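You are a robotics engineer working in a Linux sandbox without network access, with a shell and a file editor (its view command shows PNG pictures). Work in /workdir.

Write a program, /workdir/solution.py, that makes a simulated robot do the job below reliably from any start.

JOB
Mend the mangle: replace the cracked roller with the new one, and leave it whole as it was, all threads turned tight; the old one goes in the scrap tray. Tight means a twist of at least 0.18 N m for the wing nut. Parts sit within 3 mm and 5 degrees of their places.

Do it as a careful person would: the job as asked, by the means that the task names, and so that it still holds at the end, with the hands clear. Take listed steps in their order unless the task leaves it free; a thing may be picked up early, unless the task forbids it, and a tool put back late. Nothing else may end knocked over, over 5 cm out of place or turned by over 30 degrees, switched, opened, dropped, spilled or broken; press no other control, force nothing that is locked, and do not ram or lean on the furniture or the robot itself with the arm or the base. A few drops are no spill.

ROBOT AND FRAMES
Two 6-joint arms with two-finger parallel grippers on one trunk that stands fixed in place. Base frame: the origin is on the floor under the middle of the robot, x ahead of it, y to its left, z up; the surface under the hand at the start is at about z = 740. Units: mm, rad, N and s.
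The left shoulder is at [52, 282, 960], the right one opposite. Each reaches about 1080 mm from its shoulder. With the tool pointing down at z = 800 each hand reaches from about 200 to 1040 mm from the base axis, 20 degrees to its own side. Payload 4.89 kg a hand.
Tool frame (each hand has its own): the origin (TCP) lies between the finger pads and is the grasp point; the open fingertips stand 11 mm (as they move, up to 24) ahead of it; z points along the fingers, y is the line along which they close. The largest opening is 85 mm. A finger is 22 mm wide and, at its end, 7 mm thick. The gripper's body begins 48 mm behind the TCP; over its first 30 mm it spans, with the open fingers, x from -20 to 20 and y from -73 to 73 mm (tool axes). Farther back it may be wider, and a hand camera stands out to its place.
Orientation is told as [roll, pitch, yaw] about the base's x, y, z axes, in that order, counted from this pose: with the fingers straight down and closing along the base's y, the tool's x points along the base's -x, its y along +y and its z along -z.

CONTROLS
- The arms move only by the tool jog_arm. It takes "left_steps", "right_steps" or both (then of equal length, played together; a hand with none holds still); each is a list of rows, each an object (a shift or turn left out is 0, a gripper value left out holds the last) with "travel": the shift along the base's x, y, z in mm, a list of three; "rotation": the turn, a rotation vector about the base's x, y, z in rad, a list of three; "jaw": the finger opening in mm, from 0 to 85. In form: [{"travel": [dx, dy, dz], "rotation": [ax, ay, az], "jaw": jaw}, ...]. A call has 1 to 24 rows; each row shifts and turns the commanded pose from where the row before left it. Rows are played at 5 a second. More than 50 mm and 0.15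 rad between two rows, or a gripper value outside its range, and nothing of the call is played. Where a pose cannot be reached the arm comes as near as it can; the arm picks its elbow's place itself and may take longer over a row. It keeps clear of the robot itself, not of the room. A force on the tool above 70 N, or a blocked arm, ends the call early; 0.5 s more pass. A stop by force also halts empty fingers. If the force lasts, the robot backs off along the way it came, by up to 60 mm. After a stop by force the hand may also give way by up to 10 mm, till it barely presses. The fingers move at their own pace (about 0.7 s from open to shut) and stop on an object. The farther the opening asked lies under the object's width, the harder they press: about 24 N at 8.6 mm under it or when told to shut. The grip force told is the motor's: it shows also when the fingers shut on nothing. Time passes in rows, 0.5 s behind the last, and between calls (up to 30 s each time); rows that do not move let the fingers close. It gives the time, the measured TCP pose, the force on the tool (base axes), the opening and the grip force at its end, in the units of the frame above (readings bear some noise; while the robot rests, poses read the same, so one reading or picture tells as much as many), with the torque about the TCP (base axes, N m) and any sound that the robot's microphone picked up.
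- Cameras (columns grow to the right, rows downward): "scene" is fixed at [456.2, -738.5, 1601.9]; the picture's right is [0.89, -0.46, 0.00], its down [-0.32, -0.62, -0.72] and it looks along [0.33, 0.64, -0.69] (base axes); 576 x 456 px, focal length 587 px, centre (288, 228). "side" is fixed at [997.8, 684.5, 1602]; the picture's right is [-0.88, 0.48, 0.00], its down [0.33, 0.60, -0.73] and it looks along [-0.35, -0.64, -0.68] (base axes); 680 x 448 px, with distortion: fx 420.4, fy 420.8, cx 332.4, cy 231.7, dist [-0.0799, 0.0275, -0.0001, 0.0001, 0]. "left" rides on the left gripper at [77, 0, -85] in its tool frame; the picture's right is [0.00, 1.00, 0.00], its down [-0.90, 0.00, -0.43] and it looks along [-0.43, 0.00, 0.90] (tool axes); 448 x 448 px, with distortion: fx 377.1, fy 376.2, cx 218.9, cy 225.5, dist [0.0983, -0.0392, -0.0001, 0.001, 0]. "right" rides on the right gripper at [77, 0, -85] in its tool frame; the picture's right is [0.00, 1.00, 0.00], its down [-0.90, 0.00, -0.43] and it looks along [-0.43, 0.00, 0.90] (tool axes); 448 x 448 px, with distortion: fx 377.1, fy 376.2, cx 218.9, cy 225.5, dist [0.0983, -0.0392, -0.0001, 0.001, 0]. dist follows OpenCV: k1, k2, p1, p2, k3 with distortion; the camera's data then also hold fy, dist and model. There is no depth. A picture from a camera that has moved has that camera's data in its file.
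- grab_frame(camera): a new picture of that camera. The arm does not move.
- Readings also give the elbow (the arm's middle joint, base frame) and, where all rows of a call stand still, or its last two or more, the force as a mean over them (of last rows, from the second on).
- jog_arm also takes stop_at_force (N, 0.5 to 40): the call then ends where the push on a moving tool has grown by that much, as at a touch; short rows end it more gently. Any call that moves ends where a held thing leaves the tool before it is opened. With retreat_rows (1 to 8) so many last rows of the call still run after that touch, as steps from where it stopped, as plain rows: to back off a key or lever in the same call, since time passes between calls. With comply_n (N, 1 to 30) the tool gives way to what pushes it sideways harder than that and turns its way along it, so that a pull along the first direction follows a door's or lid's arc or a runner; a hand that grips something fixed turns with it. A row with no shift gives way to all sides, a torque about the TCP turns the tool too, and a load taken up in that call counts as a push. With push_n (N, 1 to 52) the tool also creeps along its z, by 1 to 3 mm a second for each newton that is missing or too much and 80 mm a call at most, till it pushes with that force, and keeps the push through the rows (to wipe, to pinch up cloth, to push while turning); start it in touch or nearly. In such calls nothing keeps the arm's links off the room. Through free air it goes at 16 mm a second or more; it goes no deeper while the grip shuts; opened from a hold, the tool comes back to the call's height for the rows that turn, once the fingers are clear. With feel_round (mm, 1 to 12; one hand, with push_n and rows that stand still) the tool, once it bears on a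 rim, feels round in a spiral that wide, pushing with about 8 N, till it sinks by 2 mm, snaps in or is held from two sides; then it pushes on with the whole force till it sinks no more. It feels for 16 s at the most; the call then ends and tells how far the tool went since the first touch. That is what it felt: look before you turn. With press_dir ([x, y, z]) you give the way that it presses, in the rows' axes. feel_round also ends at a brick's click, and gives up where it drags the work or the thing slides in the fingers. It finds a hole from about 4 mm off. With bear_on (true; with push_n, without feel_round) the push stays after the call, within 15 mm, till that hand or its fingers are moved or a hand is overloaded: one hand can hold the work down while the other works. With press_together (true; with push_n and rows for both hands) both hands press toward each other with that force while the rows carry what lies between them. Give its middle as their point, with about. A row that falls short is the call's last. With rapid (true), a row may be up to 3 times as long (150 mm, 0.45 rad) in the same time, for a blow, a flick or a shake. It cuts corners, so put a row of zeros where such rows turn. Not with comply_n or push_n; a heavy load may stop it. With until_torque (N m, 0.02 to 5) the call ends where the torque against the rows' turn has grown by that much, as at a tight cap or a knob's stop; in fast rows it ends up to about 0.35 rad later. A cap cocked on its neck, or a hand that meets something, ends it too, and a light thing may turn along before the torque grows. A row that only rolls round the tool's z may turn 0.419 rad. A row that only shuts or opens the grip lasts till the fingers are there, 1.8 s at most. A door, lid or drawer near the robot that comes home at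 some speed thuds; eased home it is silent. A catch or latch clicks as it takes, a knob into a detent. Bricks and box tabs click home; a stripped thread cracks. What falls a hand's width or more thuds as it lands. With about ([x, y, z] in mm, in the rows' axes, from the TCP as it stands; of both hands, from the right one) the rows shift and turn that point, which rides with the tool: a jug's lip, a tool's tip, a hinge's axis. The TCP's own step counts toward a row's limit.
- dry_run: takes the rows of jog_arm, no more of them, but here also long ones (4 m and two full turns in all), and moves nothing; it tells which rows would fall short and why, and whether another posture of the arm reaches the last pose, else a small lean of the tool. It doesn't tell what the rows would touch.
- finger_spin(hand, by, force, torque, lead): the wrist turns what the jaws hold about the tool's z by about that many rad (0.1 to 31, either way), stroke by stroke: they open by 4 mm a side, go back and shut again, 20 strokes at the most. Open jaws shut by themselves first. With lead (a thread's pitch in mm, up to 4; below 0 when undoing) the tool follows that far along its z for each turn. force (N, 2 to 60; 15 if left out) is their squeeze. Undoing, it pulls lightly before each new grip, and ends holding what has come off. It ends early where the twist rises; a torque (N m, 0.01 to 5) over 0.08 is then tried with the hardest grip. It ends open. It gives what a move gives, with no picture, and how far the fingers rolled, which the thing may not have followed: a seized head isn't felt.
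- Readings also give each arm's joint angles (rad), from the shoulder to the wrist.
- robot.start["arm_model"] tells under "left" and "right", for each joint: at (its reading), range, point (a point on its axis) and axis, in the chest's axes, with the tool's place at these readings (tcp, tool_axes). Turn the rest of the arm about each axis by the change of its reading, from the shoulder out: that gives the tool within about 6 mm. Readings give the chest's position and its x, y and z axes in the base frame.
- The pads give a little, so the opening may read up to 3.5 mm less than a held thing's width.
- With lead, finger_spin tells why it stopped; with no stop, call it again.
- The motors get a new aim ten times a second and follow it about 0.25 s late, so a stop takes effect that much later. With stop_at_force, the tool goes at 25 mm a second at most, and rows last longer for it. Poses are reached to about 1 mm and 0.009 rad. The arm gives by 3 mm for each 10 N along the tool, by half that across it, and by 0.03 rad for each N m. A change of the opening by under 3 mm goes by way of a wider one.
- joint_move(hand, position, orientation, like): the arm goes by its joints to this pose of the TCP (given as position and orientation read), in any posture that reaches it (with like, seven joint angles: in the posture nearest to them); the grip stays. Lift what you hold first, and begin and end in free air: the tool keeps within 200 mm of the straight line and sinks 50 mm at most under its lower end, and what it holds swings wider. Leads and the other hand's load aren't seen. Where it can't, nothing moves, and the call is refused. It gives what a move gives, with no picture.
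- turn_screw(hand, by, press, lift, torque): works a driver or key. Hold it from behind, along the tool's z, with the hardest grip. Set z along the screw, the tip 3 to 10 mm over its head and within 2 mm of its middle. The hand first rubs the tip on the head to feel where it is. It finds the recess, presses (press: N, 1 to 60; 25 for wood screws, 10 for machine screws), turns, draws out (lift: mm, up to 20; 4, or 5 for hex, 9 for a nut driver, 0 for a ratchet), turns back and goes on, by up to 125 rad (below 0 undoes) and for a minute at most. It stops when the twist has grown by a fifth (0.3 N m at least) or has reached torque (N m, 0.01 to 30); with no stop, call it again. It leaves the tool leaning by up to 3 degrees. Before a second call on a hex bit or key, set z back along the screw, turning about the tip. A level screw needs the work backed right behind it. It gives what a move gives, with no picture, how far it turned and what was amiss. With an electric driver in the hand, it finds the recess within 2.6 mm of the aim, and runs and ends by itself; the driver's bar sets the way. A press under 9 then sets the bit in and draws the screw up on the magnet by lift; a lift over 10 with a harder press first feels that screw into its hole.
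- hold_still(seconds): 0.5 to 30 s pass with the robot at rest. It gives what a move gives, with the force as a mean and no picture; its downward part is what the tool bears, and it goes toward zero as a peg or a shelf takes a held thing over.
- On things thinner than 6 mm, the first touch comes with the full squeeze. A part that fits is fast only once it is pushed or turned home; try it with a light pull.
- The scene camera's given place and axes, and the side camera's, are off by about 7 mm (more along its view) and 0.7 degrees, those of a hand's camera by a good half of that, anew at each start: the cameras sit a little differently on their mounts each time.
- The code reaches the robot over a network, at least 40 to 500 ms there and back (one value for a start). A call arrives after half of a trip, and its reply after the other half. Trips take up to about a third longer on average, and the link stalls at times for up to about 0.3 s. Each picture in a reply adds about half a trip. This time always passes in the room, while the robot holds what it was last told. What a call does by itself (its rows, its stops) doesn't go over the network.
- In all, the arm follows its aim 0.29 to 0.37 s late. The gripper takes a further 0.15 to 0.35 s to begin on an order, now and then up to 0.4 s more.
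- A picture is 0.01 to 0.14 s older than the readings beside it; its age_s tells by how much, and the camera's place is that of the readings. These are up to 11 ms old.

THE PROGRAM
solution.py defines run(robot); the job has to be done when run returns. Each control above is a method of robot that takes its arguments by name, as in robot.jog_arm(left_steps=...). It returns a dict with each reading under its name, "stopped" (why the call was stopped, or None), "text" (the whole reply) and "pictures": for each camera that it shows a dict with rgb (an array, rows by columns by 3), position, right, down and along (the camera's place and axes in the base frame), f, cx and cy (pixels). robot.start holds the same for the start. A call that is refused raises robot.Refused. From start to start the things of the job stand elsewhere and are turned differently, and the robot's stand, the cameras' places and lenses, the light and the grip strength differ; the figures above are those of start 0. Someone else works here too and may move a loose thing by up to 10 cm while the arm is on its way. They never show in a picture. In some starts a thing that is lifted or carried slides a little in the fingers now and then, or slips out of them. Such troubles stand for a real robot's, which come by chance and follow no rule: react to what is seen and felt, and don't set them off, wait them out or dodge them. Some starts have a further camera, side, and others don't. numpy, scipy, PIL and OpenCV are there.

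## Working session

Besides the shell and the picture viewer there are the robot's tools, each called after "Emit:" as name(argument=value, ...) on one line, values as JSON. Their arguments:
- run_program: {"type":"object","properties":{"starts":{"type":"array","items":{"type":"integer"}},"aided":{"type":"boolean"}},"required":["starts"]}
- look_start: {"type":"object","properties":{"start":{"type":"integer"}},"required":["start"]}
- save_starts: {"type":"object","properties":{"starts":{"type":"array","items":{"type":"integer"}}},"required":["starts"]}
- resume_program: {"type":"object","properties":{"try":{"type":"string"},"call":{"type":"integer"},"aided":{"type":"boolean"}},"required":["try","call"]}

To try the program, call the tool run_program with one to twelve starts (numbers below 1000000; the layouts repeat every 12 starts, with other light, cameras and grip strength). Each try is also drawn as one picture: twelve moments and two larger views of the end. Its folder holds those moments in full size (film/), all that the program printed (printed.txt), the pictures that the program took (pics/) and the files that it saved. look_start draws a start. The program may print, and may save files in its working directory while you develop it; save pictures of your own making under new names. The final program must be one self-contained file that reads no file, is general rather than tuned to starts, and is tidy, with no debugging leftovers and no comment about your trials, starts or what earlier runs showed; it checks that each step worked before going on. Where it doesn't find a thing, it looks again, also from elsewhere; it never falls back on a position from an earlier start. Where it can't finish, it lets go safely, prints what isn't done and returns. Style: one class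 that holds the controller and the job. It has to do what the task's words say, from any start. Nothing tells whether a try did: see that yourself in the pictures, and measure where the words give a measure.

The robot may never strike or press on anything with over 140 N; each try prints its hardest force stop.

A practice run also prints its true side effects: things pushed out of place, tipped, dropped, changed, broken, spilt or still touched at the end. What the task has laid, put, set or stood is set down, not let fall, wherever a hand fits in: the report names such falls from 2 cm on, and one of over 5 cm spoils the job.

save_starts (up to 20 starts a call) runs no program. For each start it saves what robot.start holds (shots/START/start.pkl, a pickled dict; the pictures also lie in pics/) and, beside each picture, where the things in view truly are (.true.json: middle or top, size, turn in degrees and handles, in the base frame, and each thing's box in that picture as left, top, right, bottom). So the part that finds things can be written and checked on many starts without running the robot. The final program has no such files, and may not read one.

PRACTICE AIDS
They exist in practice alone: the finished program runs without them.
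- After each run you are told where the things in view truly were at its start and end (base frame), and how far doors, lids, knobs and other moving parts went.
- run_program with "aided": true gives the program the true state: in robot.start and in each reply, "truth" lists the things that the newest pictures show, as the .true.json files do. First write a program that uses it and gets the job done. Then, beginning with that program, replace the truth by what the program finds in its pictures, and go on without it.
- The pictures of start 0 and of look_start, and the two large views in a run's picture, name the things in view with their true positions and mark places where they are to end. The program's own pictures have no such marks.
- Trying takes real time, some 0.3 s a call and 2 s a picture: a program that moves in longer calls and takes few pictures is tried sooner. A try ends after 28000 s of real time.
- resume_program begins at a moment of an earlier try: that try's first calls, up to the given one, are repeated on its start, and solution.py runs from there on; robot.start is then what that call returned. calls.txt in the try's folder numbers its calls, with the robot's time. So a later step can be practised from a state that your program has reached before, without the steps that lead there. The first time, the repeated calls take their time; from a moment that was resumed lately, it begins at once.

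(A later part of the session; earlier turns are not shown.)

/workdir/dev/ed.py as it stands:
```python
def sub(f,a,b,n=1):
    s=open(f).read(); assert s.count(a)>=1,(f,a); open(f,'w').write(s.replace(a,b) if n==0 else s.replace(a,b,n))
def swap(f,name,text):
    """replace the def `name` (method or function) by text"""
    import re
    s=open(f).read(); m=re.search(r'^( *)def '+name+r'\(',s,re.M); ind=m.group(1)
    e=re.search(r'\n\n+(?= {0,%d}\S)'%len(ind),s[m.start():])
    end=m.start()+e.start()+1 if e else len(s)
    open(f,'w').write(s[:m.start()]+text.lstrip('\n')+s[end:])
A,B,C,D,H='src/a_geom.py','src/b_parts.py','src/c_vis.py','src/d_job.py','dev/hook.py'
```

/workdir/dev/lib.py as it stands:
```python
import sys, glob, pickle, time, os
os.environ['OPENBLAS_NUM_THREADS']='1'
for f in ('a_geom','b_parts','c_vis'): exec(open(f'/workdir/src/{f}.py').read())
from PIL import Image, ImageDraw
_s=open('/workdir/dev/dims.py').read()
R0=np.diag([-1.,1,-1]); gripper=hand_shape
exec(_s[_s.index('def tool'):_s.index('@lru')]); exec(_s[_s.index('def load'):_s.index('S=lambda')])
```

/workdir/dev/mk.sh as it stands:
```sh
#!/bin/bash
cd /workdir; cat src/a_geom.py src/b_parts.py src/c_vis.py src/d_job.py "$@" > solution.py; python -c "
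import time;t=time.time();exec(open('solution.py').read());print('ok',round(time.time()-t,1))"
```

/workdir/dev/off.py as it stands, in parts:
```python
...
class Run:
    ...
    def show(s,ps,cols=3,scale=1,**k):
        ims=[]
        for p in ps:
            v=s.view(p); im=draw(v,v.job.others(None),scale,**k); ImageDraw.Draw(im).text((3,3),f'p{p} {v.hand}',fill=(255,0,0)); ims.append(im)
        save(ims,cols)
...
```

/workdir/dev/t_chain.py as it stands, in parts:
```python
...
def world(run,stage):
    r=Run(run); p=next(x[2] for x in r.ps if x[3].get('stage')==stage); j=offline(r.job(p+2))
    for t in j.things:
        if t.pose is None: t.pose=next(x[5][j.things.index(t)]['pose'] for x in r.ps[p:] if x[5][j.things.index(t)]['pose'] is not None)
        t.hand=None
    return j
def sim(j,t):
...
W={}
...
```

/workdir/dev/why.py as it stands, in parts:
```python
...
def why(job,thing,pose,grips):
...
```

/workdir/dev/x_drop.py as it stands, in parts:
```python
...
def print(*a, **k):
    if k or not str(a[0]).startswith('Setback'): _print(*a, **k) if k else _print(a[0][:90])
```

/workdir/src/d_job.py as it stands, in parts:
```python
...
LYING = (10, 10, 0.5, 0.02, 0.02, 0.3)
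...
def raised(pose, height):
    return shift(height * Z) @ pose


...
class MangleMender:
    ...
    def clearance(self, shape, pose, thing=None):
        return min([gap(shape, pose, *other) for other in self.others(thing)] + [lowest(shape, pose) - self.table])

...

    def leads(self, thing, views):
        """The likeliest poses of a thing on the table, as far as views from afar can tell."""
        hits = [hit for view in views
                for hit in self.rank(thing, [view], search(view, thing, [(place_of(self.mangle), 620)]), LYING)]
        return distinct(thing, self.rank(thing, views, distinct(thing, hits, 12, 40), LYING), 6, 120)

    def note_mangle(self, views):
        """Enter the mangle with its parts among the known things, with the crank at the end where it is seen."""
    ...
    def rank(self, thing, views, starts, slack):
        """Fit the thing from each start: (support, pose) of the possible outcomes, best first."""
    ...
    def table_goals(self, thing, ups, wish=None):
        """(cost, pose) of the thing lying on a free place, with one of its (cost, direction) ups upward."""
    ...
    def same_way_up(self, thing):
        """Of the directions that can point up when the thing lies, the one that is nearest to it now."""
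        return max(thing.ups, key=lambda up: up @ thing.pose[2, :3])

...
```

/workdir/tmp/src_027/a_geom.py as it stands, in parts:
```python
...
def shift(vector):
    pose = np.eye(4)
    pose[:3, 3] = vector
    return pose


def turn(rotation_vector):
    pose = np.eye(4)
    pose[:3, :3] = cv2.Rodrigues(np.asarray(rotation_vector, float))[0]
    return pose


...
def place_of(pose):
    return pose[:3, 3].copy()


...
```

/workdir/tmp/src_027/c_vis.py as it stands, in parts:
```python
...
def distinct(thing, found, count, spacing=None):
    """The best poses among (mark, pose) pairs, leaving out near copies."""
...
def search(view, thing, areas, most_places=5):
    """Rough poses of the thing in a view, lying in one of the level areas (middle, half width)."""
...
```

```bash
cd /workdir && export OMP_NUM_THREADS=1; tail -30 runs/028_start96/log.txt | head -18 | cut -c1-170;  grep -c "plan new roller None" runs/028_start96/log.txt; grep dry runs/028_start96/log.txt | tail -3;  grep "locate new" runs/028_start96/log.txt | tail -1; cat dev/why.py; cat dev/t_chain.py
```

```text
    688s c317 p82 cpu173 plan new roller None
    688s c317 p82 cpu173 plan new roller None
    688s c317 p82 cpu173 plan new roller None
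    688s c317 p82 cpu173 plan new roller None
    688s c317 p82 cpu174 plan new roller None
    688s c317 p82 cpu174 plan new roller None
    688s c317 p82 cpu174 plan new roller None
    688s c317 p82 cpu174 plan new roller None
    688s c317 p82 cpu174 plan new roller None
    688s c317 p82 cpu174 plan new roller None
    688s c317 p82 cpu174 plan new roller None
    688s c317 p82 cpu174 plan new roller None
    688s c317 p82 cpu174 plan new roller None
    688s c317 p82 cpu174 plan new roller None
    688s c317 p82 cpu174 plan new roller None
    688s c317 p82 cpu174 plan new roller None
    688s c317 p82 cpu174 plan new roller None
Traceback (most recent call last):
169
    688s c317 p82 cpu171 locate new roller [1068.6, 274.4, 760.6] yaw72.4 tilt0.0 err [0.6, 0.4, -0.4] true yaw73.0 tilt23 sup 0.12
exec(open('/workdir/dev/off.py').read())
from collections import Counter
def offline(job):
    job.can_reach=lambda hand,stops: all(job.room_above(hand,raised(s,-.5))>-1 for s in stops)
    job.withdraw=lambda hand: None
    return job
def why(job,thing,pose,grips):
    c=Counter()
    for hand,grip in product(HANDS,grips):
        tool,shape=pose@grip.pose,hand_shape(grip.opening,True)
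        if not np.isfinite(job.strain(hand,tool)): c[hand,'strain']+=1; continue
        ahead=backed(tool,RUN_IN); above=raised(ahead,max(0,min(job.table+HIGH-ahead[2,3],job.room_above(hand,ahead))))
        rise=max(60,job.table+STUD_TOP+30-lowest(thing.shape,pose)) if job.is_aloft(pose) else 90
        if job.room_above(hand,tool)<=rise: c[hand,'room',round(job.room_above(hand,tool))]+=1
        elif job.clearance(hand_shape(grip.width,True),tool,thing)<=.3: c[hand,'closed']+=1
        elif gap(hand_shape(grip.width+6),tool,thing.shape,pose)<=.3: c[hand,'self']+=1
        elif not all(job.clearance(shape,s,thing)>.3+min(k,4) for k,s in enumerate(job.path(hand,[tool,ahead,above],20))): c[hand,'way']+=1
        else: c[hand,'OK']+=1
    return dict(c)
def where(r,name,a,b):
    out=[]
    for p in range(a,min(b,len(r.pics)+r.p0)):
        c=[x for x in r.pics[p-r.p0][2].get('truth') or [] if x['name']==name]
        if c: out.append(p); x=c[-1]
    return out,(x if out else None)
exec(open('/workdir/dev/why.py').read())
from multiprocessing import Pool
class Done(Exception): pass
def world(run,stage):
    r=Run(run); p=next(x[2] for x in r.ps if x[3].get('stage')==stage); j=offline(r.job(p+2))
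    for t in j.things:
        if t.pose is None: t.pose=next(x[5][j.things.index(t)]['pose'] for x in r.ps[p:] if x[5][j.things.index(t)]['pose'] is not None)
        t.hand=None
    return j
def sim(j,t):
    log=[]
    def grasp(h,th,g): th.hand,th.grip,th.in_hand=h,g,inverse(g.pose); log.append(f'{th.name[-3:]}{g.width}')
    def set_down(th,goal):
        th.pose,th.hand=goal,None; l=goal@turn(swing(j.same_way_up(th),goal[2,:3])); th.pose=raised(l,j.table-lowest(th.shape,l))
    def seat(th,goal): raise Done
    j.grasp=j.close_in=grasp; j.set_down=set_down; j.lower_into_seat=seat
    j.lift=j.travel=j.measure_load=j.move=j.release=j.locate=lambda *a,**k:None
    try:
        for _ in range(6): (j.screw_on if t.pieces is NUT else j.put_in)(t)
    except Done: return True,log
    except Setback: return False,log
    return None,log
W={}
def one(a):
    k,idx=a; rng=np.random.default_rng(k); run='021_start'+str([24,38,39,44,45][k%5])
    if run not in W: W[run]=world(run,7)
    j=W[run]; keep=[x.pose for x in j.things]; t=j.things[idx]; t.misses=[]
    for _ in range(999):
        lie=t.lies[rng.integers(len(t.lies))]; c=transform(j.mangle,(rng.normal(-60,130),rng.normal(0,220),0))
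        on=(abs(transform(inverse(j.mangle),c)[:2])<(66,130)).all()
        t.pose=shift(c+14.4*on*Z)@lie
        if j.clearance(t.shape,raised(t.pose,.6),t)>0.2 and c[0]>260: break
    at=transform(inverse(j.mangle),c)[:2].round(); P=t.pose; t0=time.time(); ok,log=sim(j,t)
    for x,p in zip(j.things,keep): x.pose,x.hand=p,None
    return t.name,ok,f'{k} {run[9:]} {at} {_p(P)} {log} {time.time()-t0:.0f}s',len(log),time.time()-t0
if __name__=='__main__':
    n=int(sys.argv[1])
    for idx in map(int,sys.argv[2:]):
        R=Pool(2).map(one,[(k,idx) for k in range(n)])
        print(R[0][0],sum(r[1] is True for r in R),'of',n,'grips',Counter(r[3] for r in R if r[1]),'max s',round(max(r[4] for r in R)))
        for r in [r for r in R if not r[1]][:12]: print('   ',r[1],r[2])
```

```bash
cd /workdir && export OMP_NUM_THREADS=1; python - <<'E'
exec(open('dev/ed.py').read())
swap(D,'leads','''
    def leads(self, thing, views):
        """The likeliest poses of a thing on the table, as far as views from afar can tell."""
        hits = [hit for view in views
                for hit in self.rank(thing, [view], search(view, thing, [(place_of(self.mangle), 620)]), LYING)]
        return distinct(thing, hits, 8, 120)
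''')
E
cat > dev/t_far.py <<'E'
exec(open('/workdir/dev/t_chain.py').read().split("if __name__")[0])
def far(a):
    run,x,y,yaw=a
    if run not in W: W[run]=world(run,7)
    j=W[run]; keep=[x.pose for x in j.things]; t=j.new; t.misses=[]
    t.pose=shift((x,y,j.table+21))@turn(np.radians(yaw)*Z)
    if j.clearance(t.shape,raised(t.pose,1),t)<.5: r='.'
    else:
        ok,log=sim(j,t); r=str(len(log)) if ok else 'X'
    for x,p in zip(j.things,keep): x.pose,x.hand=p,None
    return r
xs=range(900,1201,50)
with Pool(2) as P:
  for run in ('021_start39','021_start46'):
    for y in (150,300,450,600):
        R=P.map(far,[(run,x,y,yaw) for x in xs for yaw in range(0,180,30)])
        print(run,y,' '.join(f'{x}:'+''.join(R[i*6:i*6+6]) for i,x in enumerate(xs)),flush=True)
E
time python dev/t_far.py
```

```text
021_start39 150 900:11111. 950:112211 1000:222222 1050:222222 1100:XX22XX 1150:XXXXXX 1200:XXXXXX
021_start39 300 900:111111 950:111111 1000:111211 1050:222222 1100:X2222X 1150:XX22XX 1200:XXXXXX
021_start39 450 900:111111 950:111111 1000:111221 1050:222222 1100:X22222 1150:XX222X 1200:XXXXXX
021_start39 600 900:111111 950:111111 1000:112222 1050:222222 1100:XX2222 1150:XXXXXX 1200:XXXXXXTraceback (most recent call last):
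  File "/workdir/dev/t_far.py", line 17, in <module>
    print(run,y,' '.join(f'{x}:'+''.join(R[i*6:i*6+6]) for i,x in enumerate(xs)),flush=True)
                ~~~~~~~~^^^^^^^^^^^^^^^^^^^^^^^^^^^^^^^^^^^^^^^^^^^^^^^^^^^^^^^^
  File "/workdir/dev/t_far.py", line 17, in <genexpr>
    print(run,y,' '.join(f'{x}:'+''.join(R[i*6:i*6+6]) for i,x in enumerate(xs)),flush=True)
                                 ~~~~~~~^^^^^^^^^^^^^^
TypeError: sequence item 0: expected str instance, NoneType found

real	0m19.108s
user	0m35.339s
sys	0m0.438s
```

```bash
cd /workdir && export OMP_NUM_THREADS=1; cat > dev/t_leads.py <<'E'
import glob,re,ast,numpy as np
out=[]
for f in sorted(glob.glob('runs/02[78]_start*/log.txt')):
    L=open(f).read().split('\n')
    for i,l in enumerate(L):
        if ' survey ' in l:
            true=np.array(ast.literal_eval(re.search(r'\[.*?\]',[x for x in L[:i] if 'locate new' in x][-1]).group()))
            k=max(j for j in range(i) if 'locate scrap' in L[j])
            hits=[h for x in L[k+1:k+7] for h in ast.literal_eval(x[x.index('['):])]
            t=max([h[0] for h in hits if np.linalg.norm(h[1][:2]-true[:2])<80] or [0]); fa=max(h[0] for h in hits if np.linalg.norm(h[1][:2]-true[:2])>=80)
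            out.append(f'{t:.2f}/{fa:.2f}'+('*' if t<fa else ''))
print(' '.join(out))
E
python dev/t_leads.py
```

```text
0.81/0.60 0.80/0.46 0.72/0.54 0.81/0.54 0.70/0.62 0.73/0.52 0.75/0.57 0.81/0.56 0.81/0.61 0.63/0.46 0.84/0.49 0.78/0.52 0.62/0.56 0.77/0.58 0.74/0.58 0.57/0.56 0.64/0.58 0.58/0.59* 0.75/0.53 0.71/0.51 0.54/0.61* 0.82/0.48 0.84/0.52 0.84/0.51 0.80/0.60 0.82/0.60 0.70/0.61 0.68/0.60 0.36/0.57* 0.69/0.53 0.81/0.58 0.70/0.54 0.72/0.51 0.79/0.62 0.54/0.64* 0.64/0.65* 0.67/0.49 0.63/0.48 0.69/0.50 0.71/0.49 0.74/0.49 0.68/0.49 0.82/0.55 0.70/0.54 0.81/0.59 0.74/0.58 0.77/0.58 0.81/0.58 0.83/0.47 0.57/0.61* 0.55/0.62* 0.82/0.44 0.63/0.53 0.86/0.60 0.74/0.61 0.69/0.45 0.75/0.52
```

```bash
cd /workdir && export OMP_NUM_THREADS=1; time python dev/t_chain.py 40 2 3 5 6 7 | cut -c1-150; dev/mk.sh dev/hook.py
```

```text
new roller 40 of 40 grips Counter({1: 38, 2: 2}) max s 1
bearing block 40 of 40 grips Counter({2: 21, 3: 9, 1: 8, 4: 2}) max s 17
leaf spring 37 of 40 grips Counter({3: 28, 1: 6, 2: 2, 4: 1}) max s 3
    False 7 39 [-21. -60.] [772.7, -110.5, 766.2] yaw50.0 tilt98.0 [] 2s
    False 15 24 [212. 160.] [956.1, 160.5, 752.9] yaw-118.0 tilt0.0 [] 0s
    False 36 38 [-13.   1.] [780.8, 51.1, 767.4] yaw-126.0 tilt180.0 [] 3s
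top bar 38 of 40 grips Counter({3: 31, 1: 5, 4: 1, 2: 1}) max s 4
    False 15 24 [212. 160.] [956.1, 160.5, 747.9] yaw-118.0 tilt0.0 [] 0s
    False 30 24 [271.  36.] [1014.5, 36.5, 766.7] yaw162.0 tilt90.0 [] 2s
wing nut 39 of 40 grips Counter({4: 16, 3: 9, 2: 9, 1: 5}) max s 17
    False 1 38 [47. 73.] [841.1, 122.5, 761.5] yaw-120.0 tilt97.0 [] 10s
ok 0.5
real	2m58.430s
user	5m9.006s
sys	0m4.118s
```

```bash
cd /workdir && export OMP_NUM_THREADS=1; python - <<'E'
exec(open('/workdir/dev/t_chain.py').read().split("if __name__")[0])
j=world('021_start24',7); t=j.spring; print(j.bases, j.mangle[:3,3], j.new.pose[:3,3])
t.pose=shift((956,160,752.9))@turn(np.radians(-118-90)*Z)
print(why(j,t,t.pose,t.all_grips))
print(len(j.table_goals(t,[(0,Z)])), j.same_way_up(t))
E
```

```text
{'left': array([ 60.1, 419.9, 960. ]), 'right': array([  60.1, -420.1,  960. ])} [743.96   0.13 739.67] [726.97 363.01 764.96]
{('left', 'strain'): 778, ('right', 'strain'): 762, ('right', 'closed'): 16}
16 [0. 0. 1.]
```

Emit:
run_program(starts=[108,109,110,111,112,113,114,115,116,117,118,119])

```text
start 108: the program ran to its end; ended at 1345 s after 701 calls; force stops 0; side effects: none; picture: runs/029_start108/film.png
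truly, at the start (base frame, mm): new roller middle [727.0, 363.0, 765.0], turned 6.0 degrees; bearing block middle [744.0, 112.0, 870.0], turned -90.0 degrees; bearing block middle [744.0, -112.0, 870.0], turned -90.0 degrees; leaf spring middle [744.0, 0.0, 902.0], turned -90.0 degrees; top bar middle [744.0, 0.0, 923.0], turned -90.0 degrees; wing nut middle [726.0, 112.0, 942.0], turned -90.0 degrees; wing nut middle [762.0, -112.0, 942.0], turned -90.0 degrees; cracked roller middle [744.0, 0.0, 843.0], turned -90.0 degrees; scrap top [874.0, -310.0, 744.0], turned -90.0 degrees; mangle crank middle [744.0, -9.0, 798.0], turned to 0.0 degrees (shut 0.0, open 360.0)
truly, at the end (base frame, mm): new roller middle [745.0, 0.0, 843.0], turned -90.0 degrees; bearing block middle [744.0, 112.0, 869.0], turned -90.0 degrees; bearing block middle [744.0, -113.0, 869.0], turned -90.0 degrees; leaf spring middle [743.0, 1.0, 902.0], turned -90.0 degrees; top bar middle [744.0, 0.0, 923.0], turned -90.0 degrees; wing nut middle [726.0, 112.0, 942.0], turned 44.0 degrees; wing nut middle [762.0, -112.0, 942.0], turned -113.0 degrees; cracked roller middle [874.0, -310.0, 765.0], turned -90.0 degrees; scrap top [874.0, -310.0, 744.0], turned -90.0 degrees
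truly, parts that move: mangle crank turns from 0 (shut) to 360 (open) degrees: 0 at the start, 0 to 0 on the way, 0 at the end
The mangle is mended.

start 109: the program ran to its end; ended at 1324 s after 696 calls; force stops 0; side effects: none; picture: runs/029_start109/film.png
truly, at the start (base frame, mm): new roller middle [749.0, 163.0, 761.0], turned -20.0 degrees; bearing block middle [794.0, 62.0, 870.0], turned -90.0 degrees; bearing block middle [794.0, -162.0, 870.0], turned -90.0 degrees; leaf spring middle [794.0, -50.0, 902.0], turned -90.0 degrees; top bar middle [794.0, -50.0, 923.0], turned -90.0 degrees; wing nut middle [776.0, 62.0, 942.0], turned -90.0 degrees; wing nut middle [812.0, -162.0, 942.0], turned -90.0 degrees; cracked roller middle [794.0, -50.0, 843.0], turned -90.0 degrees; scrap top [924.0, -360.0, 744.0], turned -90.0 degrees
truly, at the end (base frame, mm): new roller middle [795.0, -50.0, 842.0], turned -90.0 degrees; bearing block middle [795.0, 62.0, 869.0], turned -90.0 degrees; bearing block middle [795.0, -163.0, 869.0], turned -90.0 degrees; leaf spring middle [794.0, -51.0, 901.0], turned -90.0 degrees; top bar middle [794.0, -50.0, 923.0], turned -90.0 degrees; wing nut middle [776.0, 62.0, 942.0], turned 38.0 degrees; wing nut middle [812.0, -162.0, 942.0], turned -119.0 degrees; cracked roller middle [923.0, -358.0, 765.0], turned -90.0 degrees; scrap top [924.0, -360.0, 744.0], turned -90.0 degrees
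truly, parts that move: mangle crank turns from 0 (shut) to 360 (open) degrees: 0 at the start, 0 to 0 on the way, 0 at the end
The mangle is mended.

start 110: the program ran to its end; ended at 1421 s after 716 calls; force stops 0; side effects: none; picture: runs/029_start110/film.png
truly, at the start (base frame, mm): new roller middle [718.0, 373.0, 761.0], turned 105.0 degrees; bearing block middle [794.0, 162.0, 870.0], turned -90.0 degrees; bearing block middle [794.0, -62.0, 870.0], turned -90.0 degrees; leaf spring middle [794.0, 50.0, 902.0], turned -90.0 degrees; top bar middle [794.0, 50.0, 923.0], turned -90.0 degrees; wing nut middle [776.0, 162.0, 942.0], turned -90.0 degrees; wing nut middle [812.0, -62.0, 942.0], turned -90.0 degrees; cracked roller middle [794.0, 50.0, 843.0], turned -90.0 degrees; scrap top [924.0, -260.0, 744.0], turned -90.0 degrees
truly, at the end (base frame, mm): new roller middle [794.0, 51.0, 843.0], turned 90.0 degrees; bearing block middle [795.0, 161.0, 870.0], turned -90.0 degrees; bearing block middle [795.0, -63.0, 870.0], turned -90.0 degrees; leaf spring middle [794.0, 51.0, 902.0], turned -90.0 degrees; top bar middle [794.0, 51.0, 923.0], turned -90.0 degrees; wing nut middle [776.0, 162.0, 942.0], turned 44.0 degrees; wing nut middle [812.0, -62.0, 942.0], turned -109.0 degrees; cracked roller middle [917.0, -260.0, 765.0], turned -90.0 degrees; scrap top [924.0, -260.0, 744.0], turned -90.0 degrees
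truly, parts that move: mangle crank turns from 0 (shut) to 360 (open) degrees: 0 at the start, 0 to 0 on the way, 0 at the end
Setback: the bearing block is no longer where it was.
The mangle is mended.

start 111: the program ran to its end; ended at 1526 s after 748 calls; force stops 0; side effects: none; picture: runs/029_start111/film.png
truly, at the start (base frame, mm): new roller middle [1000.0, 303.0, 765.0], turned -24.0 degrees; bearing block middle [794.0, 62.0, 870.0], turned -90.0 degrees; bearing block middle [794.0, -162.0, 870.0], turned -90.0 degrees; leaf spring middle [794.0, -50.0, 902.0], turned -90.0 degrees; top bar middle [794.0, -50.0, 923.0], turned -90.0 degrees; wing nut middle [776.0, 62.0, 942.0], turned -90.0 degrees; wing nut middle [812.0, -162.0, 942.0], turned -90.0 degrees; cracked roller middle [794.0, -50.0, 843.0], turned -90.0 degrees; scrap top [924.0, -360.0, 744.0], turned -90.0 degrees
truly, at the end (base frame, mm): new roller middle [794.0, -51.0, 842.0], turned -90.0 degrees; bearing block middle [795.0, 62.0, 869.0], turned -90.0 degrees; bearing block middle [794.0, -162.0, 869.0], turned -90.0 degrees; leaf spring middle [795.0, -50.0, 901.0], turned -90.0 degrees; top bar middle [794.0, -51.0, 923.0], turned -90.0 degrees; wing nut middle [776.0, 62.0, 942.0], turned 36.0 degrees; wing nut middle [812.0, -162.0, 942.0], turned -117.0 degrees; cracked roller middle [925.0, -358.0, 765.0], turned -90.0 degrees; scrap top [924.0, -360.0, 744.0], turned -90.0 degrees
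truly, parts that move: mangle crank turns from 0 (shut) to 360 (open) degrees: 0 at the start, 0 to 0 on the way, 0 at the end
Setback: the bearing block slipped.
Setback: the bearing block slipped.
The mangle is mended.

start 112: the program ran to its end; ended at 1282 s after 705 calls; force stops 0; side effects: none; picture: runs/029_start112/film.png
truly, at the start (base frame, mm): new roller middle [941.0, 333.0, 761.0], turned -80.0 degrees; bearing block middle [744.0, 62.0, 870.0], turned -90.0 degrees; bearing block middle [744.0, -162.0, 870.0], turned -90.0 degrees; leaf spring middle [744.0, -50.0, 902.0], turned -90.0 degrees; top bar middle [744.0, -50.0, 923.0], turned -90.0 degrees; wing nut middle [726.0, 62.0, 942.0], turned -90.0 degrees; wing nut middle [762.0, -162.0, 942.0], turned -90.0 degrees; cracked roller middle [744.0, -50.0, 843.0], turned -90.0 degrees; scrap top [874.0, -360.0, 744.0], turned -90.0 degrees
truly, at the end (base frame, mm): new roller middle [745.0, -49.0, 842.0], turned -90.0 degrees; bearing block middle [744.0, -162.0, 869.0], turned -90.0 degrees; leaf spring middle [744.0, -50.0, 901.0], turned -90.0 degrees; top bar middle [743.0, -50.0, 923.0], turned -90.0 degrees; wing nut middle [726.0, 62.0, 942.0], turned 36.0 degrees; wing nut middle [762.0, -162.0, 942.0], turned -118.0 degrees; cracked roller middle [870.0, -358.0, 765.0], turned -90.0 degrees; scrap top [874.0, -360.0, 744.0], turned -90.0 degrees
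truly, parts that move: mangle crank turns from 0 (shut) to 360 (open) degrees: 0 at the start, 0 to 0 on the way, 0 at the end
Setback: the bearing block is no longer where it was.
The mangle is mended.

start 113: the program ran to its end; ended at 1350 s after 700 calls; force stops 0; side effects: none; picture: runs/029_start113/film.png
truly, at the start (base frame, mm): new roller middle [850.0, 205.0, 761.0], turned -111.0 degrees; bearing block middle [694.0, 262.0, 870.0], turned -90.0 degrees; bearing block middle [694.0, 38.0, 870.0], turned -90.0 degrees; leaf spring middle [694.0, 150.0, 902.0], turned -90.0 degrees; top bar middle [694.0, 150.0, 923.0], turned -90.0 degrees; wing nut middle [676.0, 262.0, 942.0], turned -90.0 degrees; wing nut middle [712.0, 38.0, 942.0], turned -90.0 degrees; cracked roller middle [694.0, 150.0, 843.0], turned -90.0 degrees; scrap top [824.0, -160.0, 744.0], turned -90.0 degrees; mangle crank middle [694.0, 141.0, 798.0], turned to 0.0 degrees (shut 0.0, open 360.0)
truly, at the end (base frame, mm): new roller middle [693.0, 151.0, 843.0], turned -90.0 degrees; bearing block middle [695.0, 262.0, 870.0], turned -90.0 degrees; bearing block middle [695.0, 38.0, 870.0], turned -90.0 degrees; leaf spring middle [694.0, 150.0, 902.0], turned -90.0 degrees; top bar middle [694.0, 149.0, 923.0], turned -90.0 degrees; wing nut middle [676.0, 262.0, 942.0], turned 53.0 degrees; wing nut middle [712.0, 38.0, 942.0], turned -103.0 degrees; cracked roller middle [823.0, -159.0, 765.0], turned -90.0 degrees; scrap top [824.0, -160.0, 744.0], turned -90.0 degrees
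truly, parts that move: mangle crank turns from 0 (shut) to 360 (open) degrees: 0 at the start, 0 to 0 on the way, 0 at the end
The mangle is mended.

start 114: the program ran to its end; ended at 1347 s after 737 calls; force stops 0; side effects: none; picture: runs/029_start114/film.png
truly, at the start (base frame, mm): new roller middle [724.0, 155.0, 761.0], turned 35.0 degrees; bearing block middle [794.0, 62.0, 870.0], turned -90.0 degrees; bearing block middle [794.0, -162.0, 870.0], turned -90.0 degrees; leaf spring middle [794.0, -50.0, 902.0], turned -90.0 degrees; top bar middle [794.0, -50.0, 923.0], turned -90.0 degrees; wing nut middle [776.0, 62.0, 942.0], turned -90.0 degrees; wing nut middle [812.0, -162.0, 942.0], turned -90.0 degrees; cracked roller middle [794.0, -50.0, 843.0], turned -90.0 degrees; scrap top [924.0, -360.0, 744.0], turned -90.0 degrees
truly, at the end (base frame, mm): new roller middle [795.0, -49.0, 842.0], turned 90.0 degrees; bearing block middle [794.0, 62.0, 869.0], turned -90.0 degrees; bearing block middle [794.0, -162.0, 869.0], turned -90.0 degrees; leaf spring middle [794.0, -51.0, 901.0], turned -90.0 degrees; top bar middle [794.0, -50.0, 923.0], turned -90.0 degrees; wing nut middle [776.0, 62.0, 942.0], turned 40.0 degrees; wing nut middle [812.0, -162.0, 942.0], turned -116.0 degrees; cracked roller middle [920.0, -358.0, 765.0], turned -90.0 degrees; scrap top [924.0, -360.0, 744.0], turned -90.0 degrees
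truly, parts that move: mangle crank turns from 0 (shut) to 360 (open) degrees: 0 at the start, 0 to 0 on the way, 0 at the end
Setback: the bearing block slipped.
Setback: the bearing block is no longer where it was.
The mangle is mended.

start 115: the program ran to its end; ended at 1235 s after 695 calls; force stops 0; side effects: none; picture: runs/029_start115/film.png
truly, at the start (base frame, mm): new roller middle [754.0, 267.0, 761.0], turned 60.0 degrees; bearing block middle [594.0, 262.0, 870.0], turned -90.0 degrees; bearing block middle [594.0, 38.0, 870.0], turned -90.0 degrees; leaf spring middle [594.0, 150.0, 902.0], turned -90.0 degrees; top bar middle [594.0, 150.0, 923.0], turned -90.0 degrees; wing nut middle [576.0, 262.0, 942.0], turned -90.0 degrees; wing nut middle [612.0, 38.0, 942.0], turned -90.0 degrees; cracked roller middle [594.0, 150.0, 843.0], turned -90.0 degrees; scrap top [724.0, -160.0, 744.0], turned -90.0 degrees
truly, at the end (base frame, mm): new roller middle [595.0, 150.0, 843.0], turned 90.0 degrees; bearing block middle [594.0, 261.0, 870.0], turned -90.0 degrees; bearing block middle [594.0, 38.0, 869.0], turned -90.0 degrees; leaf spring middle [593.0, 150.0, 902.0], turned -90.0 degrees; top bar middle [594.0, 151.0, 923.0], turned -90.0 degrees; wing nut middle [576.0, 262.0, 942.0], turned 52.0 degrees; wing nut middle [612.0, 38.0, 942.0], turned -99.0 degrees; cracked roller middle [721.0, -159.0, 765.0], turned -90.0 degrees; scrap top [724.0, -160.0, 744.0], turned -90.0 degrees
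truly, parts that move: mangle crank turns from 0 (shut) to 360 (open) degrees: 0 at the start, 0 to 0 on the way, 0 at the end
The mangle is mended.

start 116: the program ran to its end; ended at 1487 s after 745 calls; force stops 0; side effects: none; picture: runs/029_start116/film.png
truly, at the start (base frame, mm): new roller middle [693.0, 486.0, 761.0], turned -32.0 degrees; bearing block middle [694.0, 262.0, 870.0], turned -90.0 degrees; bearing block middle [694.0, 38.0, 870.0], turned -90.0 degrees; top bar middle [694.0, 150.0, 923.0], turned -90.0 degrees; wing nut middle [676.0, 262.0, 942.0], turned -90.0 degrees; wing nut middle [712.0, 38.0, 942.0], turned -90.0 degrees; cracked roller middle [694.0, 150.0, 843.0], turned -90.0 degrees; scrap top [824.0, -160.0, 744.0], turned -90.0 degrees; mangle crank middle [694.0, 141.0, 798.0], turned to 0.0 degrees (shut 0.0, open 360.0)
truly, at the end (base frame, mm): new roller middle [693.0, 150.0, 843.0], turned -90.0 degrees; bearing block middle [695.0, 39.0, 870.0], turned -90.0 degrees; top bar middle [693.0, 149.0, 923.0], turned -90.0 degrees; wing nut middle [676.0, 262.0, 942.0], turned 52.0 degrees; wing nut middle [712.0, 38.0, 942.0], turned -144.0 degrees; cracked roller middle [824.0, -161.0, 765.0], turned -90.0 degrees; scrap top [824.0, -160.0, 744.0], turned -90.0 degrees
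truly, parts that move: mangle crank turns from 0 (shut) to 360 (open) degrees: 0 at the start, 0 to 0 on the way, 0 at the end
Setback: the wing nut did not catch its thread.
The mangle is mended.

start 117: the program ran to its end; ended at 1759 s after 855 calls; force stops 0; side effects: none; picture: runs/029_start117/film.png
truly, at the start (base frame, mm): new roller middle [776.0, 452.0, 764.0], turned -166.0 degrees; bearing block middle [744.0, 262.0, 870.0], turned -90.0 degrees; leaf spring middle [744.0, 150.0, 902.0], turned -90.0 degrees; top bar middle [744.0, 150.0, 923.0], turned -90.0 degrees; wing nut middle [726.0, 262.0, 942.0], turned -90.0 degrees; wing nut middle [762.0, 38.0, 942.0], turned -90.0 degrees; cracked roller middle [744.0, 150.0, 843.0], turned -90.0 degrees; scrap top [874.0, -160.0, 744.0], turned -90.0 degrees
truly, at the end (base frame, mm): new roller middle [744.0, 150.0, 843.0], turned -90.0 degrees; bearing block middle [744.0, 262.0, 869.0], turned -90.0 degrees; top bar middle [744.0, 150.0, 923.0], turned -90.0 degrees; wing nut middle [726.0, 262.0, 942.0], turned 38.0 degrees; wing nut middle [762.0, 38.0, 942.0], turned 76.0 degrees; cracked roller middle [874.0, -161.0, 765.0], turned -90.0 degrees; scrap top [874.0, -160.0, 744.0], turned -90.0 degrees
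truly, parts that move: mangle crank turns from 0 (shut) to 360 (open) degrees: 0 at the start, 0 to 0 on the way, 0 at the end
Setback: the wing nut slipped.
Setback: there is no way to take hold of the wing nut.
Setback: the wing nut is no longer where it was.
The mangle is mended.

start 118: the program ran to its end; ended at 1425 s after 726 calls; force stops 0; side effects: none; picture: runs/029_start118/film.png
truly, at the start (base frame, mm): new roller middle [880.0, 469.0, 764.0], turned 0.0 degrees; bearing block middle [794.0, 262.0, 870.0], turned -90.0 degrees; bearing block middle [794.0, 38.0, 870.0], turned -90.0 degrees; leaf spring middle [794.0, 150.0, 902.0], turned -90.0 degrees; top bar middle [794.0, 150.0, 923.0], turned -90.0 degrees; wing nut middle [776.0, 262.0, 942.0], turned -90.0 degrees; wing nut middle [812.0, 38.0, 942.0], turned -90.0 degrees; cracked roller middle [794.0, 150.0, 843.0], turned -90.0 degrees; scrap top [924.0, -160.0, 744.0], turned -90.0 degrees
truly, at the end (base frame, mm): new roller middle [794.0, 151.0, 842.0], turned -90.0 degrees; bearing block middle [795.0, 262.0, 869.0], turned -90.0 degrees; bearing block middle [795.0, 37.0, 869.0], turned -90.0 degrees; leaf spring middle [795.0, 152.0, 901.0], turned -90.0 degrees; top bar middle [794.0, 150.0, 923.0], turned -90.0 degrees; wing nut middle [776.0, 262.0, 942.0], turned 55.0 degrees; wing nut middle [812.0, 38.0, 942.0], turned 34.0 degrees; cracked roller middle [927.0, -161.0, 765.0], turned -90.0 degrees; scrap top [924.0, -160.0, 744.0], turned -90.0 degrees
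truly, parts that move: mangle crank turns from 0 (shut) to 360 (open) degrees: 0 at the start, 0 to 0 on the way, 0 at the end
The mangle is mended.

start 119: the program ran to its end; ended at 1446 s after 707 calls; force stops 0; side effects: none; picture: runs/029_start119/film.png
truly, at the start (base frame, mm): new roller middle [817.0, 290.0, 760.0], turned 93.0 degrees; bearing block middle [744.0, 162.0, 870.0], turned -90.0 degrees; bearing block middle [744.0, -62.0, 870.0], turned -90.0 degrees; leaf spring middle [744.0, 50.0, 902.0], turned -90.0 degrees; top bar middle [744.0, 50.0, 923.0], turned -90.0 degrees; wing nut middle [726.0, 162.0, 942.0], turned -90.0 degrees; wing nut middle [762.0, -62.0, 942.0], turned -90.0 degrees; cracked roller middle [744.0, 50.0, 843.0], turned -90.0 degrees; scrap top [874.0, -260.0, 744.0], turned -90.0 degrees; mangle crank middle [744.0, 41.0, 798.0], turned to 0.0 degrees (shut 0.0, open 360.0)
truly, at the end (base frame, mm): new roller middle [745.0, 50.0, 842.0], turned 90.0 degrees; bearing block middle [745.0, 163.0, 869.0], turned -90.0 degrees; bearing block middle [744.0, -63.0, 869.0], turned -91.0 degrees; leaf spring middle [744.0, 51.0, 901.0], turned -90.0 degrees; top bar middle [745.0, 49.0, 923.0], turned -90.0 degrees; wing nut middle [726.0, 162.0, 942.0], turned 43.0 degrees; wing nut middle [762.0, -62.0, 942.0], turned -107.0 degrees; cracked roller middle [873.0, -261.0, 765.0], turned -90.0 degrees; scrap top [874.0, -261.0, 744.0], turned -90.0 degrees
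truly, parts that move: mangle crank turns from 0 (shut) to 360 (open) degrees: 0 at the start, 0 to 0 on the way, 0 at the end
The mangle is mended.
```

```bash
cd /workdir; cp -r src tmp/src_029; grep -h "tighten" runs/02[79]_start*/log.txt | awk '{print $2,$5}' | tr -d ']' | tr '\n' ' '; echo; dev/lg 029_start116 "did not catch" 8 22 1 | grep -v rank; echo -----; dev/lg 029_start117 "nut slipped" 1 26 1
```

```text
True 0.45 True 0.46 True 0.43 True 0.41 True 0.45 True 0.39 True 0.44 True 0.4 True 0.4 True 0.46 True 0.41 True 0.44 True 0.4 True 0.38 True 0.42 True 0.44 True 0.48 True 0.46 True 0.46 True 0.42 True 0.4 True 0.45 True 0.43 True 0.46 True 0.37 True 0.44 True 0.43 True 0.46 True 0.44 True 0.41 True 0.4 True 0.39 True 0.38 True 0.51 True 0.43 True 0.49 True 0.37 True 0.41 True 0.4 True 0.48 True 0.47 True 0.4 True 0.42 True 0.39 True 0.41 True 0.47 True 0.44 True 0.38 
1221s c618 p93 locate wing nut [589.8, -199.8, 751.0] yaw90.6 tilt0.0  sup 0.80
1221s c620 p93 plan wing nut ('right', 4, '[589.8, -199.8, 778.3] yaw-179.4 tilt180.0', '->', '[712.0, 37.9, 975.4] yaw-180.0 tilt180.0')
1226s c622 p94 confirm wing nut [590.0, -199.8, 751.0] yaw89.4 tilt0.0  sup 0.80
1233s c627 p95 confirm wing nut [590.2, -199.7, 751.0] yaw89.5 tilt0.0  sup 0.78
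1237s c629 p95 close_in wing nut [590.2, -199.7, 751.0] yaw89.5 tilt0.0 
1238s c630 p95 lift wing nut [589.6, -200.5, 759.4] yaw89.4 tilt0.3 
1247s c635 p97 measure_load wing nut [711.6, 36.9, 965.8] yaw115.5 tilt4.6  sup 0.71
1252s c638 p97 lower_into_seat wing nut [712.8, 38.5, 949.5] yaw115.4 tilt0.2 
SETBACK 1259s c640 p97 catch_thread wing nut the wing nut did not catch its thread
1263s c642 p97 lift wing nut [710.9, 38.3, 962.3] yaw-64.4 tilt0.3 
1263s c643 p97 plan wing nut ('right', 4, '[709.5, 40.8, 989.8] yaw25.6 tilt175.6', '->', '[578.6, -87.5, 793.5] yaw30.0 tilt175.5')
1276s c647 p97 put_aside wing nut [580.7, -91.1, 751.4] yaw-60.3 tilt0.2 
1285s c652 p98 locate wing nut [580.4, -91.0, 751.0] yaw-60.8 tilt0.0  sup 0.80
1288s c655 p98 plan wing nut ('left', 4, '[580.4, -91.0, 778.3] yaw29.2 tilt180.0', '->', '[712.0, 37.9, 975.4] yaw0.0 tilt180.0')
1293s c657 p99 confirm wing nut [581.1, -90.9, 751.0] yaw-60.5 tilt0.0  sup 0.74
1301s c662 p100 confirm wing nut [581.1, -90.9, 751.0] yaw-60.4 tilt0.0  sup 0.79
1305s c664 p100 close_in wing nut [581.1, -90.9, 751.0] yaw-60.4 tilt0.0 
1306s c665 p100 lift wing nut [580.2, -92.1, 758.2] yaw-60.4 tilt0.2 
1316s c671 p102 measure_load wing nut [711.2, 36.5, 965.2] yaw69.7 tilt0.5  sup 0.82
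1320s c673 p102 lower_into_seat wing nut [711.9, 37.6, 948.9] yaw69.9 tilt0.2 
1328s c675 p102 catch_thread wing nut [712.0, 38.2, 948.4] yaw-110.0 tilt0.3 
stop 726 left stopped in row 4 (left hand): the torque grew by the amount asked [] [712.0, 37.6, 970.0] op 4.2 F [1.1, 0.3, -0.3]
tighten True [0.0, -0.01, 0.4] 4.3 24.9
1468s c733 p102 screw_down wing nut [711.9, 37.5, 942.7] yaw35.7 tilt0.2 
1472s c736 p103 locate wing nut [712.0, 37.9, 942.7] yaw35.6 tilt0.0  sup 0.75
== 1472s c736 p103 see_to cracked roller scrap
1479s c740 p104 locate cracked roller [823.5, -161.3, 766.2] yaw90.3 tilt0.4  sup 0.94
-----
stop 624 right stopped in row 17 (right hand): the held thing left the tool ['heard: thud, thud'] [722.8, -33.6, 992.2] op 0.1 F [0.3, 0.0, -0.4]
SETBACK 1264s c625 p92 lower_into_seat wing nut the wing nut slipped
rank p93 1 [(0.37, [846, -12, 750], 177)]
rank p94 1 [(0.39, [733, -16, 750], 3), (0.39, [733, -15, 751], 174), (0.33, [877, -56, 749], 177)]
rank p95 1 [(0.52, [741, 3, 750], 8), (0.44, [672, 124, 751], 177), (0.39, [708, 38, 944], 7)]
rank p96 2 [(0.49, [741, 12, 770], 169), (0.44, [744, -4, 755], 26), (0.43, [748, -5, 755], 26)]
rank p97 3 [(0.56, [752, 18, 757], 102), (0.51, [742, -1, 767], 29), (0.44, [742, -1, 766], 33)]
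1305s c644 p97 locate wing nut [751.8, 17.9, 756.7] yaw64.3 tilt101.9  sup 0.26
1305s c644 p97 plan wing nut None
1305s c644 p97 plan wing nut None
1305s c646 p97 plan wing nut ('left', 37, '[624.8, -200.0, 762.8] yaw-90.0 tilt128.0', '->', '[624.4, -191.0, 763.7] yaw60.0 tilt135.0')
dry left hand would fall short: row 3, 4, 5 (row 3: the arm would meet the other arm; short by 26.0 mm and 0.244 rad; another posture of the arm reaches t
1313s c650 p97 plan wing nut ('right', 37, '[627.9, -207.0, 765.1] yaw120.0 tilt135.5', '->', '[622.6, -189.9, 762.3] yaw-120.0 tilt127.5')
1313s c652 p97 plan wing nut ('right', 37, '[632.4, -213.1, 762.8] yaw-30.0 tilt128.0', '->', '[622.0, -200.0, 763.7] yaw90.0 tilt135.0')
1313s c654 p97 plan wing nut ('right', 37, '[640.0, -215.2, 762.8] yaw0.0 tilt128.0', '->', '[622.0, -200.0, 763.7] yaw90.0 tilt135.0')
1313s c654 p97 plan wing nut None
1313s c654 p97 plan wing nut None
1313s c654 p97 plan wing nut None
SETBACK 1313s c654 p97 make_room wing nut there is no way to take hold of the wing nut
rank p98 1 [(0.37, [754, 14, 757], 102)]
rank p98 1 [(0.35, [715, 6, 940], 178), (0.32, [759, 38, 943], 5), (0.31, [752, 36, 955], 6)]
rank p99 1 [(0.63, [755, 8, 751], 174), (0.63, [752, 12, 751], 5), (0.59, [756, 13, 750], 175)]
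rank p100 2 [(0.69, [743, 16, 778], 25), (0.64, [739, 13, 765], 173), (0.58, [747, 0, 754], 18)]
1343s c663 p100 locate wing nut [742.6, 16.0, 778.1] yaw-19.9 tilt25.1  sup 0.43
1343s c663 p100 plan wing nut None
1351s c666 p100 plan wing nut ('right', 37, '[747.5, 1.5, 798.4] yaw-19.9 tilt151.0', '->', '[634.0, -210.3, 773.1] yaw-30.0 tilt165.0')
SETBACK 1358s c668 p101 confirm wing nut the wing nut is no longer where it was
rank p102 1 [(0.45, [744, 16, 778], 25)]
```

```bash
cd /workdir && export OMP_NUM_THREADS=1; grep -h "measure_load wing" runs/02[79]_start*/log.txt | sed 's/.*tilt//; s/  sup /\//' | tr '\n' ' '; echo; dev/lg 029_start117 "rank p102" 0 40 1 | cut -c1-150 | grep -v None; python - <<'E'
exec(open('/workdir/dev/off.py').read())
r=Run('029_start117'); r.show([95,96,97,99,100,101])
E
```

```text
0.8/0.69 1.1/0.82 0.2/0.69 0.4/0.84 0.3/0.81 0.3/0.27 1.4/0.72 0.7/0.70 0.2/0.26 0.3/0.80 0.2/0.68 0.6/0.74 0.3/0.78 0.8/0.75 0.3/0.79 0.3/0.76 1.1/0.77 7.7/0.31 0.6/0.43 0.2/0.73 0.8/0.32 2.8/0.75 0.9/0.22 1.1/0.76 0.4/0.77 0.7/0.76 0.4/0.77 0.9/0.79 0.6/0.78 0.2/0.76 0.5/0.76 0.5/0.76 0.1/0.72 0.4/0.78 1.5/0.69 0.3/0.70 0.5/0.84 0.2/0.79 0.4/0.72 0.2/0.77 0.5/0.72 4.6/0.71 0.5/0.82 0.1/0.37 0.7/0.69 1.4/0.70 0.2/0.69 0.2/0.74 0.9/0.27 
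rank p102 1 [(0.45, [744, 16, 778], 25)]
rank p102 1 [(0.57, [765, 10, 750], 169), (0.47, [832, 43, 750], 177), (0.4, [765, 6, 750], 3)]
rank p103 2 [(0.54, [756, 15, 761], 162), (0.53, [751, 15, 768], 159), (0.52, [755, 7, 755], 54)]
rank p104 3 [(0.47, [750, 9, 768], 63), (0.44, [755, 9, 759], 68), (0.41, [754, 14, 761], 152)]
rank p105 2 []
rank p106 1 [(0.74, [759, 14, 751], 174), (0.45, [695, 14, 751], 1), (0.34, [765, 39, 946], 2)]
rank p107 2 [(0.5, [752, 15, 766], 164), (0.49, [750, 15, 771], 166)]
rank p108 3 [(0.41, [751, 16, 768], 152), (0.41, [751, 16, 768], 158), (0.41, [752, 16, 766], 157)]
rank p109 2 [(0.34, [701, 14, 751], 179), (0.31, [695, 14, 749], 9)]
rank p110 1 [(0.64, [740, -13, 751], 12), (0.59, [744, 9, 751], 11), (0.47, [741, 16, 750], 12)]
rank p111 2 [(0.56, [744, 11, 755], 9), (0.46, [752, -1, 747], 67), (0.46, [739, -5, 752], 14)]
rank p112 3 [(0.46, [740, -5, 751], 14), (0.45, [741, 9, 765], 11), (0.41, [741, -1, 749], 28)]
rank p113 2 [(0.34, [746, 13, 749], 4), (0.33, [744, 13, 748], 156)]
rank p114 1 [(0.33, [826, -154, 750], 175)]
rank p115 1 [(0.37, [746, 12, 751], 6), (0.32, [748, 10, 751], 1)]
rank p116 1 [(0.53, [743, 11, 751], 13), (0.52, [827, -159, 750], 18), (0.52, [741, -2, 750], 15)]
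rank p117 2 [(0.57, [742, 11, 755], 24), (0.49, [741, 10, 757], 29), (0.44, [747, 4, 748], 32)]
rank p118 3 [(0.47, [745, -1, 750], 40), (0.42, [752, 5, 752], 23), (0.4, [745, 8, 750], 18)]
rank p119 2 [(0.43, [826, -163, 751], 19), (0.38, [824, -165, 754], 25), (0.37, [828, -159, 752], 32)]
rank p120 3 [(0.41, [821, -159, 752], 7), (0.38, [821, -159, 752], 31), (0.38, [820, -160, 754], 24)]
rank p121 1 []
rank p122 1 [(0.74, [1055, -23, 750], 2), (0.66, [1045, -19, 751], 179), (0.59, [1056, -25, 749], 5)]
rank p123 2 []
rank p124 2 [(0.36, [1123, 75, 751], 25), (0.36, [1120, 71, 754], 153), (0.36, [1124, 74, 751], 25)]
rank p125 1 [(0.76, [530, -223, 750], 1), (0.5, [535, -224, 749], 175), (0.42, [529, -222, 750], 175)]
rank p126 2 [(0.7, [530, -223, 751], 1), (0.69, [530, -223, 751], 1), (0.69, [530, -223, 751], 1)]
1536s c757 p126 locate wing nut [529.7, -223.4, 750.6] yaw-31.0 tilt0.0  sup 0.15
1536s c759 p126 plan wing nut ('right', 4, '[529.7, -223.4, 777.9] yaw59.0 tilt180.0', '->', '[762.1, 38.1, 975.0] yaw0.0 tilt180.0')
1542s c761 p127 confirm wing nut [529.9, -223.2, 750.6] yaw-31.3 tilt0.0  sup 0.73
1550s c766 p128 confirm wing nut [529.9, -223.2, 750.6] yaw-31.2 tilt0.0  sup 0.73
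1554s c768 p128 close_in wing nut [529.9, -223.2, 750.6] yaw-31.2 tilt0.0 
1556s c769 p128 lift wing nut [528.7, -222.8, 758.2] yaw-31.3 tilt0.1 
1566s c775 p130 measure_load wing nut [761.8, 37.2, 963.6] yaw113.7 tilt0.7  sup 0.69
1571s c777 p130 lower_into_seat wing nut [762.0, 38.3, 947.5] yaw113.7 tilt0.5 
1578s c779 p130 catch_thread wing nut [762.0, 37.6, 946.5] yaw-66.1 tilt0.4 
stop 832 right stopped in row 4 (right hand): the torque grew by the amount asked [] [762.1, 37.9, 969.8] op 4.0 F [0.1, 1.3, 1.0]
tighten True [-0.21, 0.03, 0.39] 4.3 38.5
1730s c840 p130 screw_down wing nut [761.9, 37.9, 942.5] yaw75.8 tilt0.3 
rank p131 1 [(0.6, [761, 38, 942], 1)]
rank p131 1 [(0.62, [762, 38, 942], 2), (0.62, [762, 38, 942], 2), (0.56, [764, 37, 940], 5)]
rank p132 2 [(0.65, [762, 38, 941], 2), (0.5, [764, 37, 940], 2), (0.48, [758, 41, 949], 4)]
```

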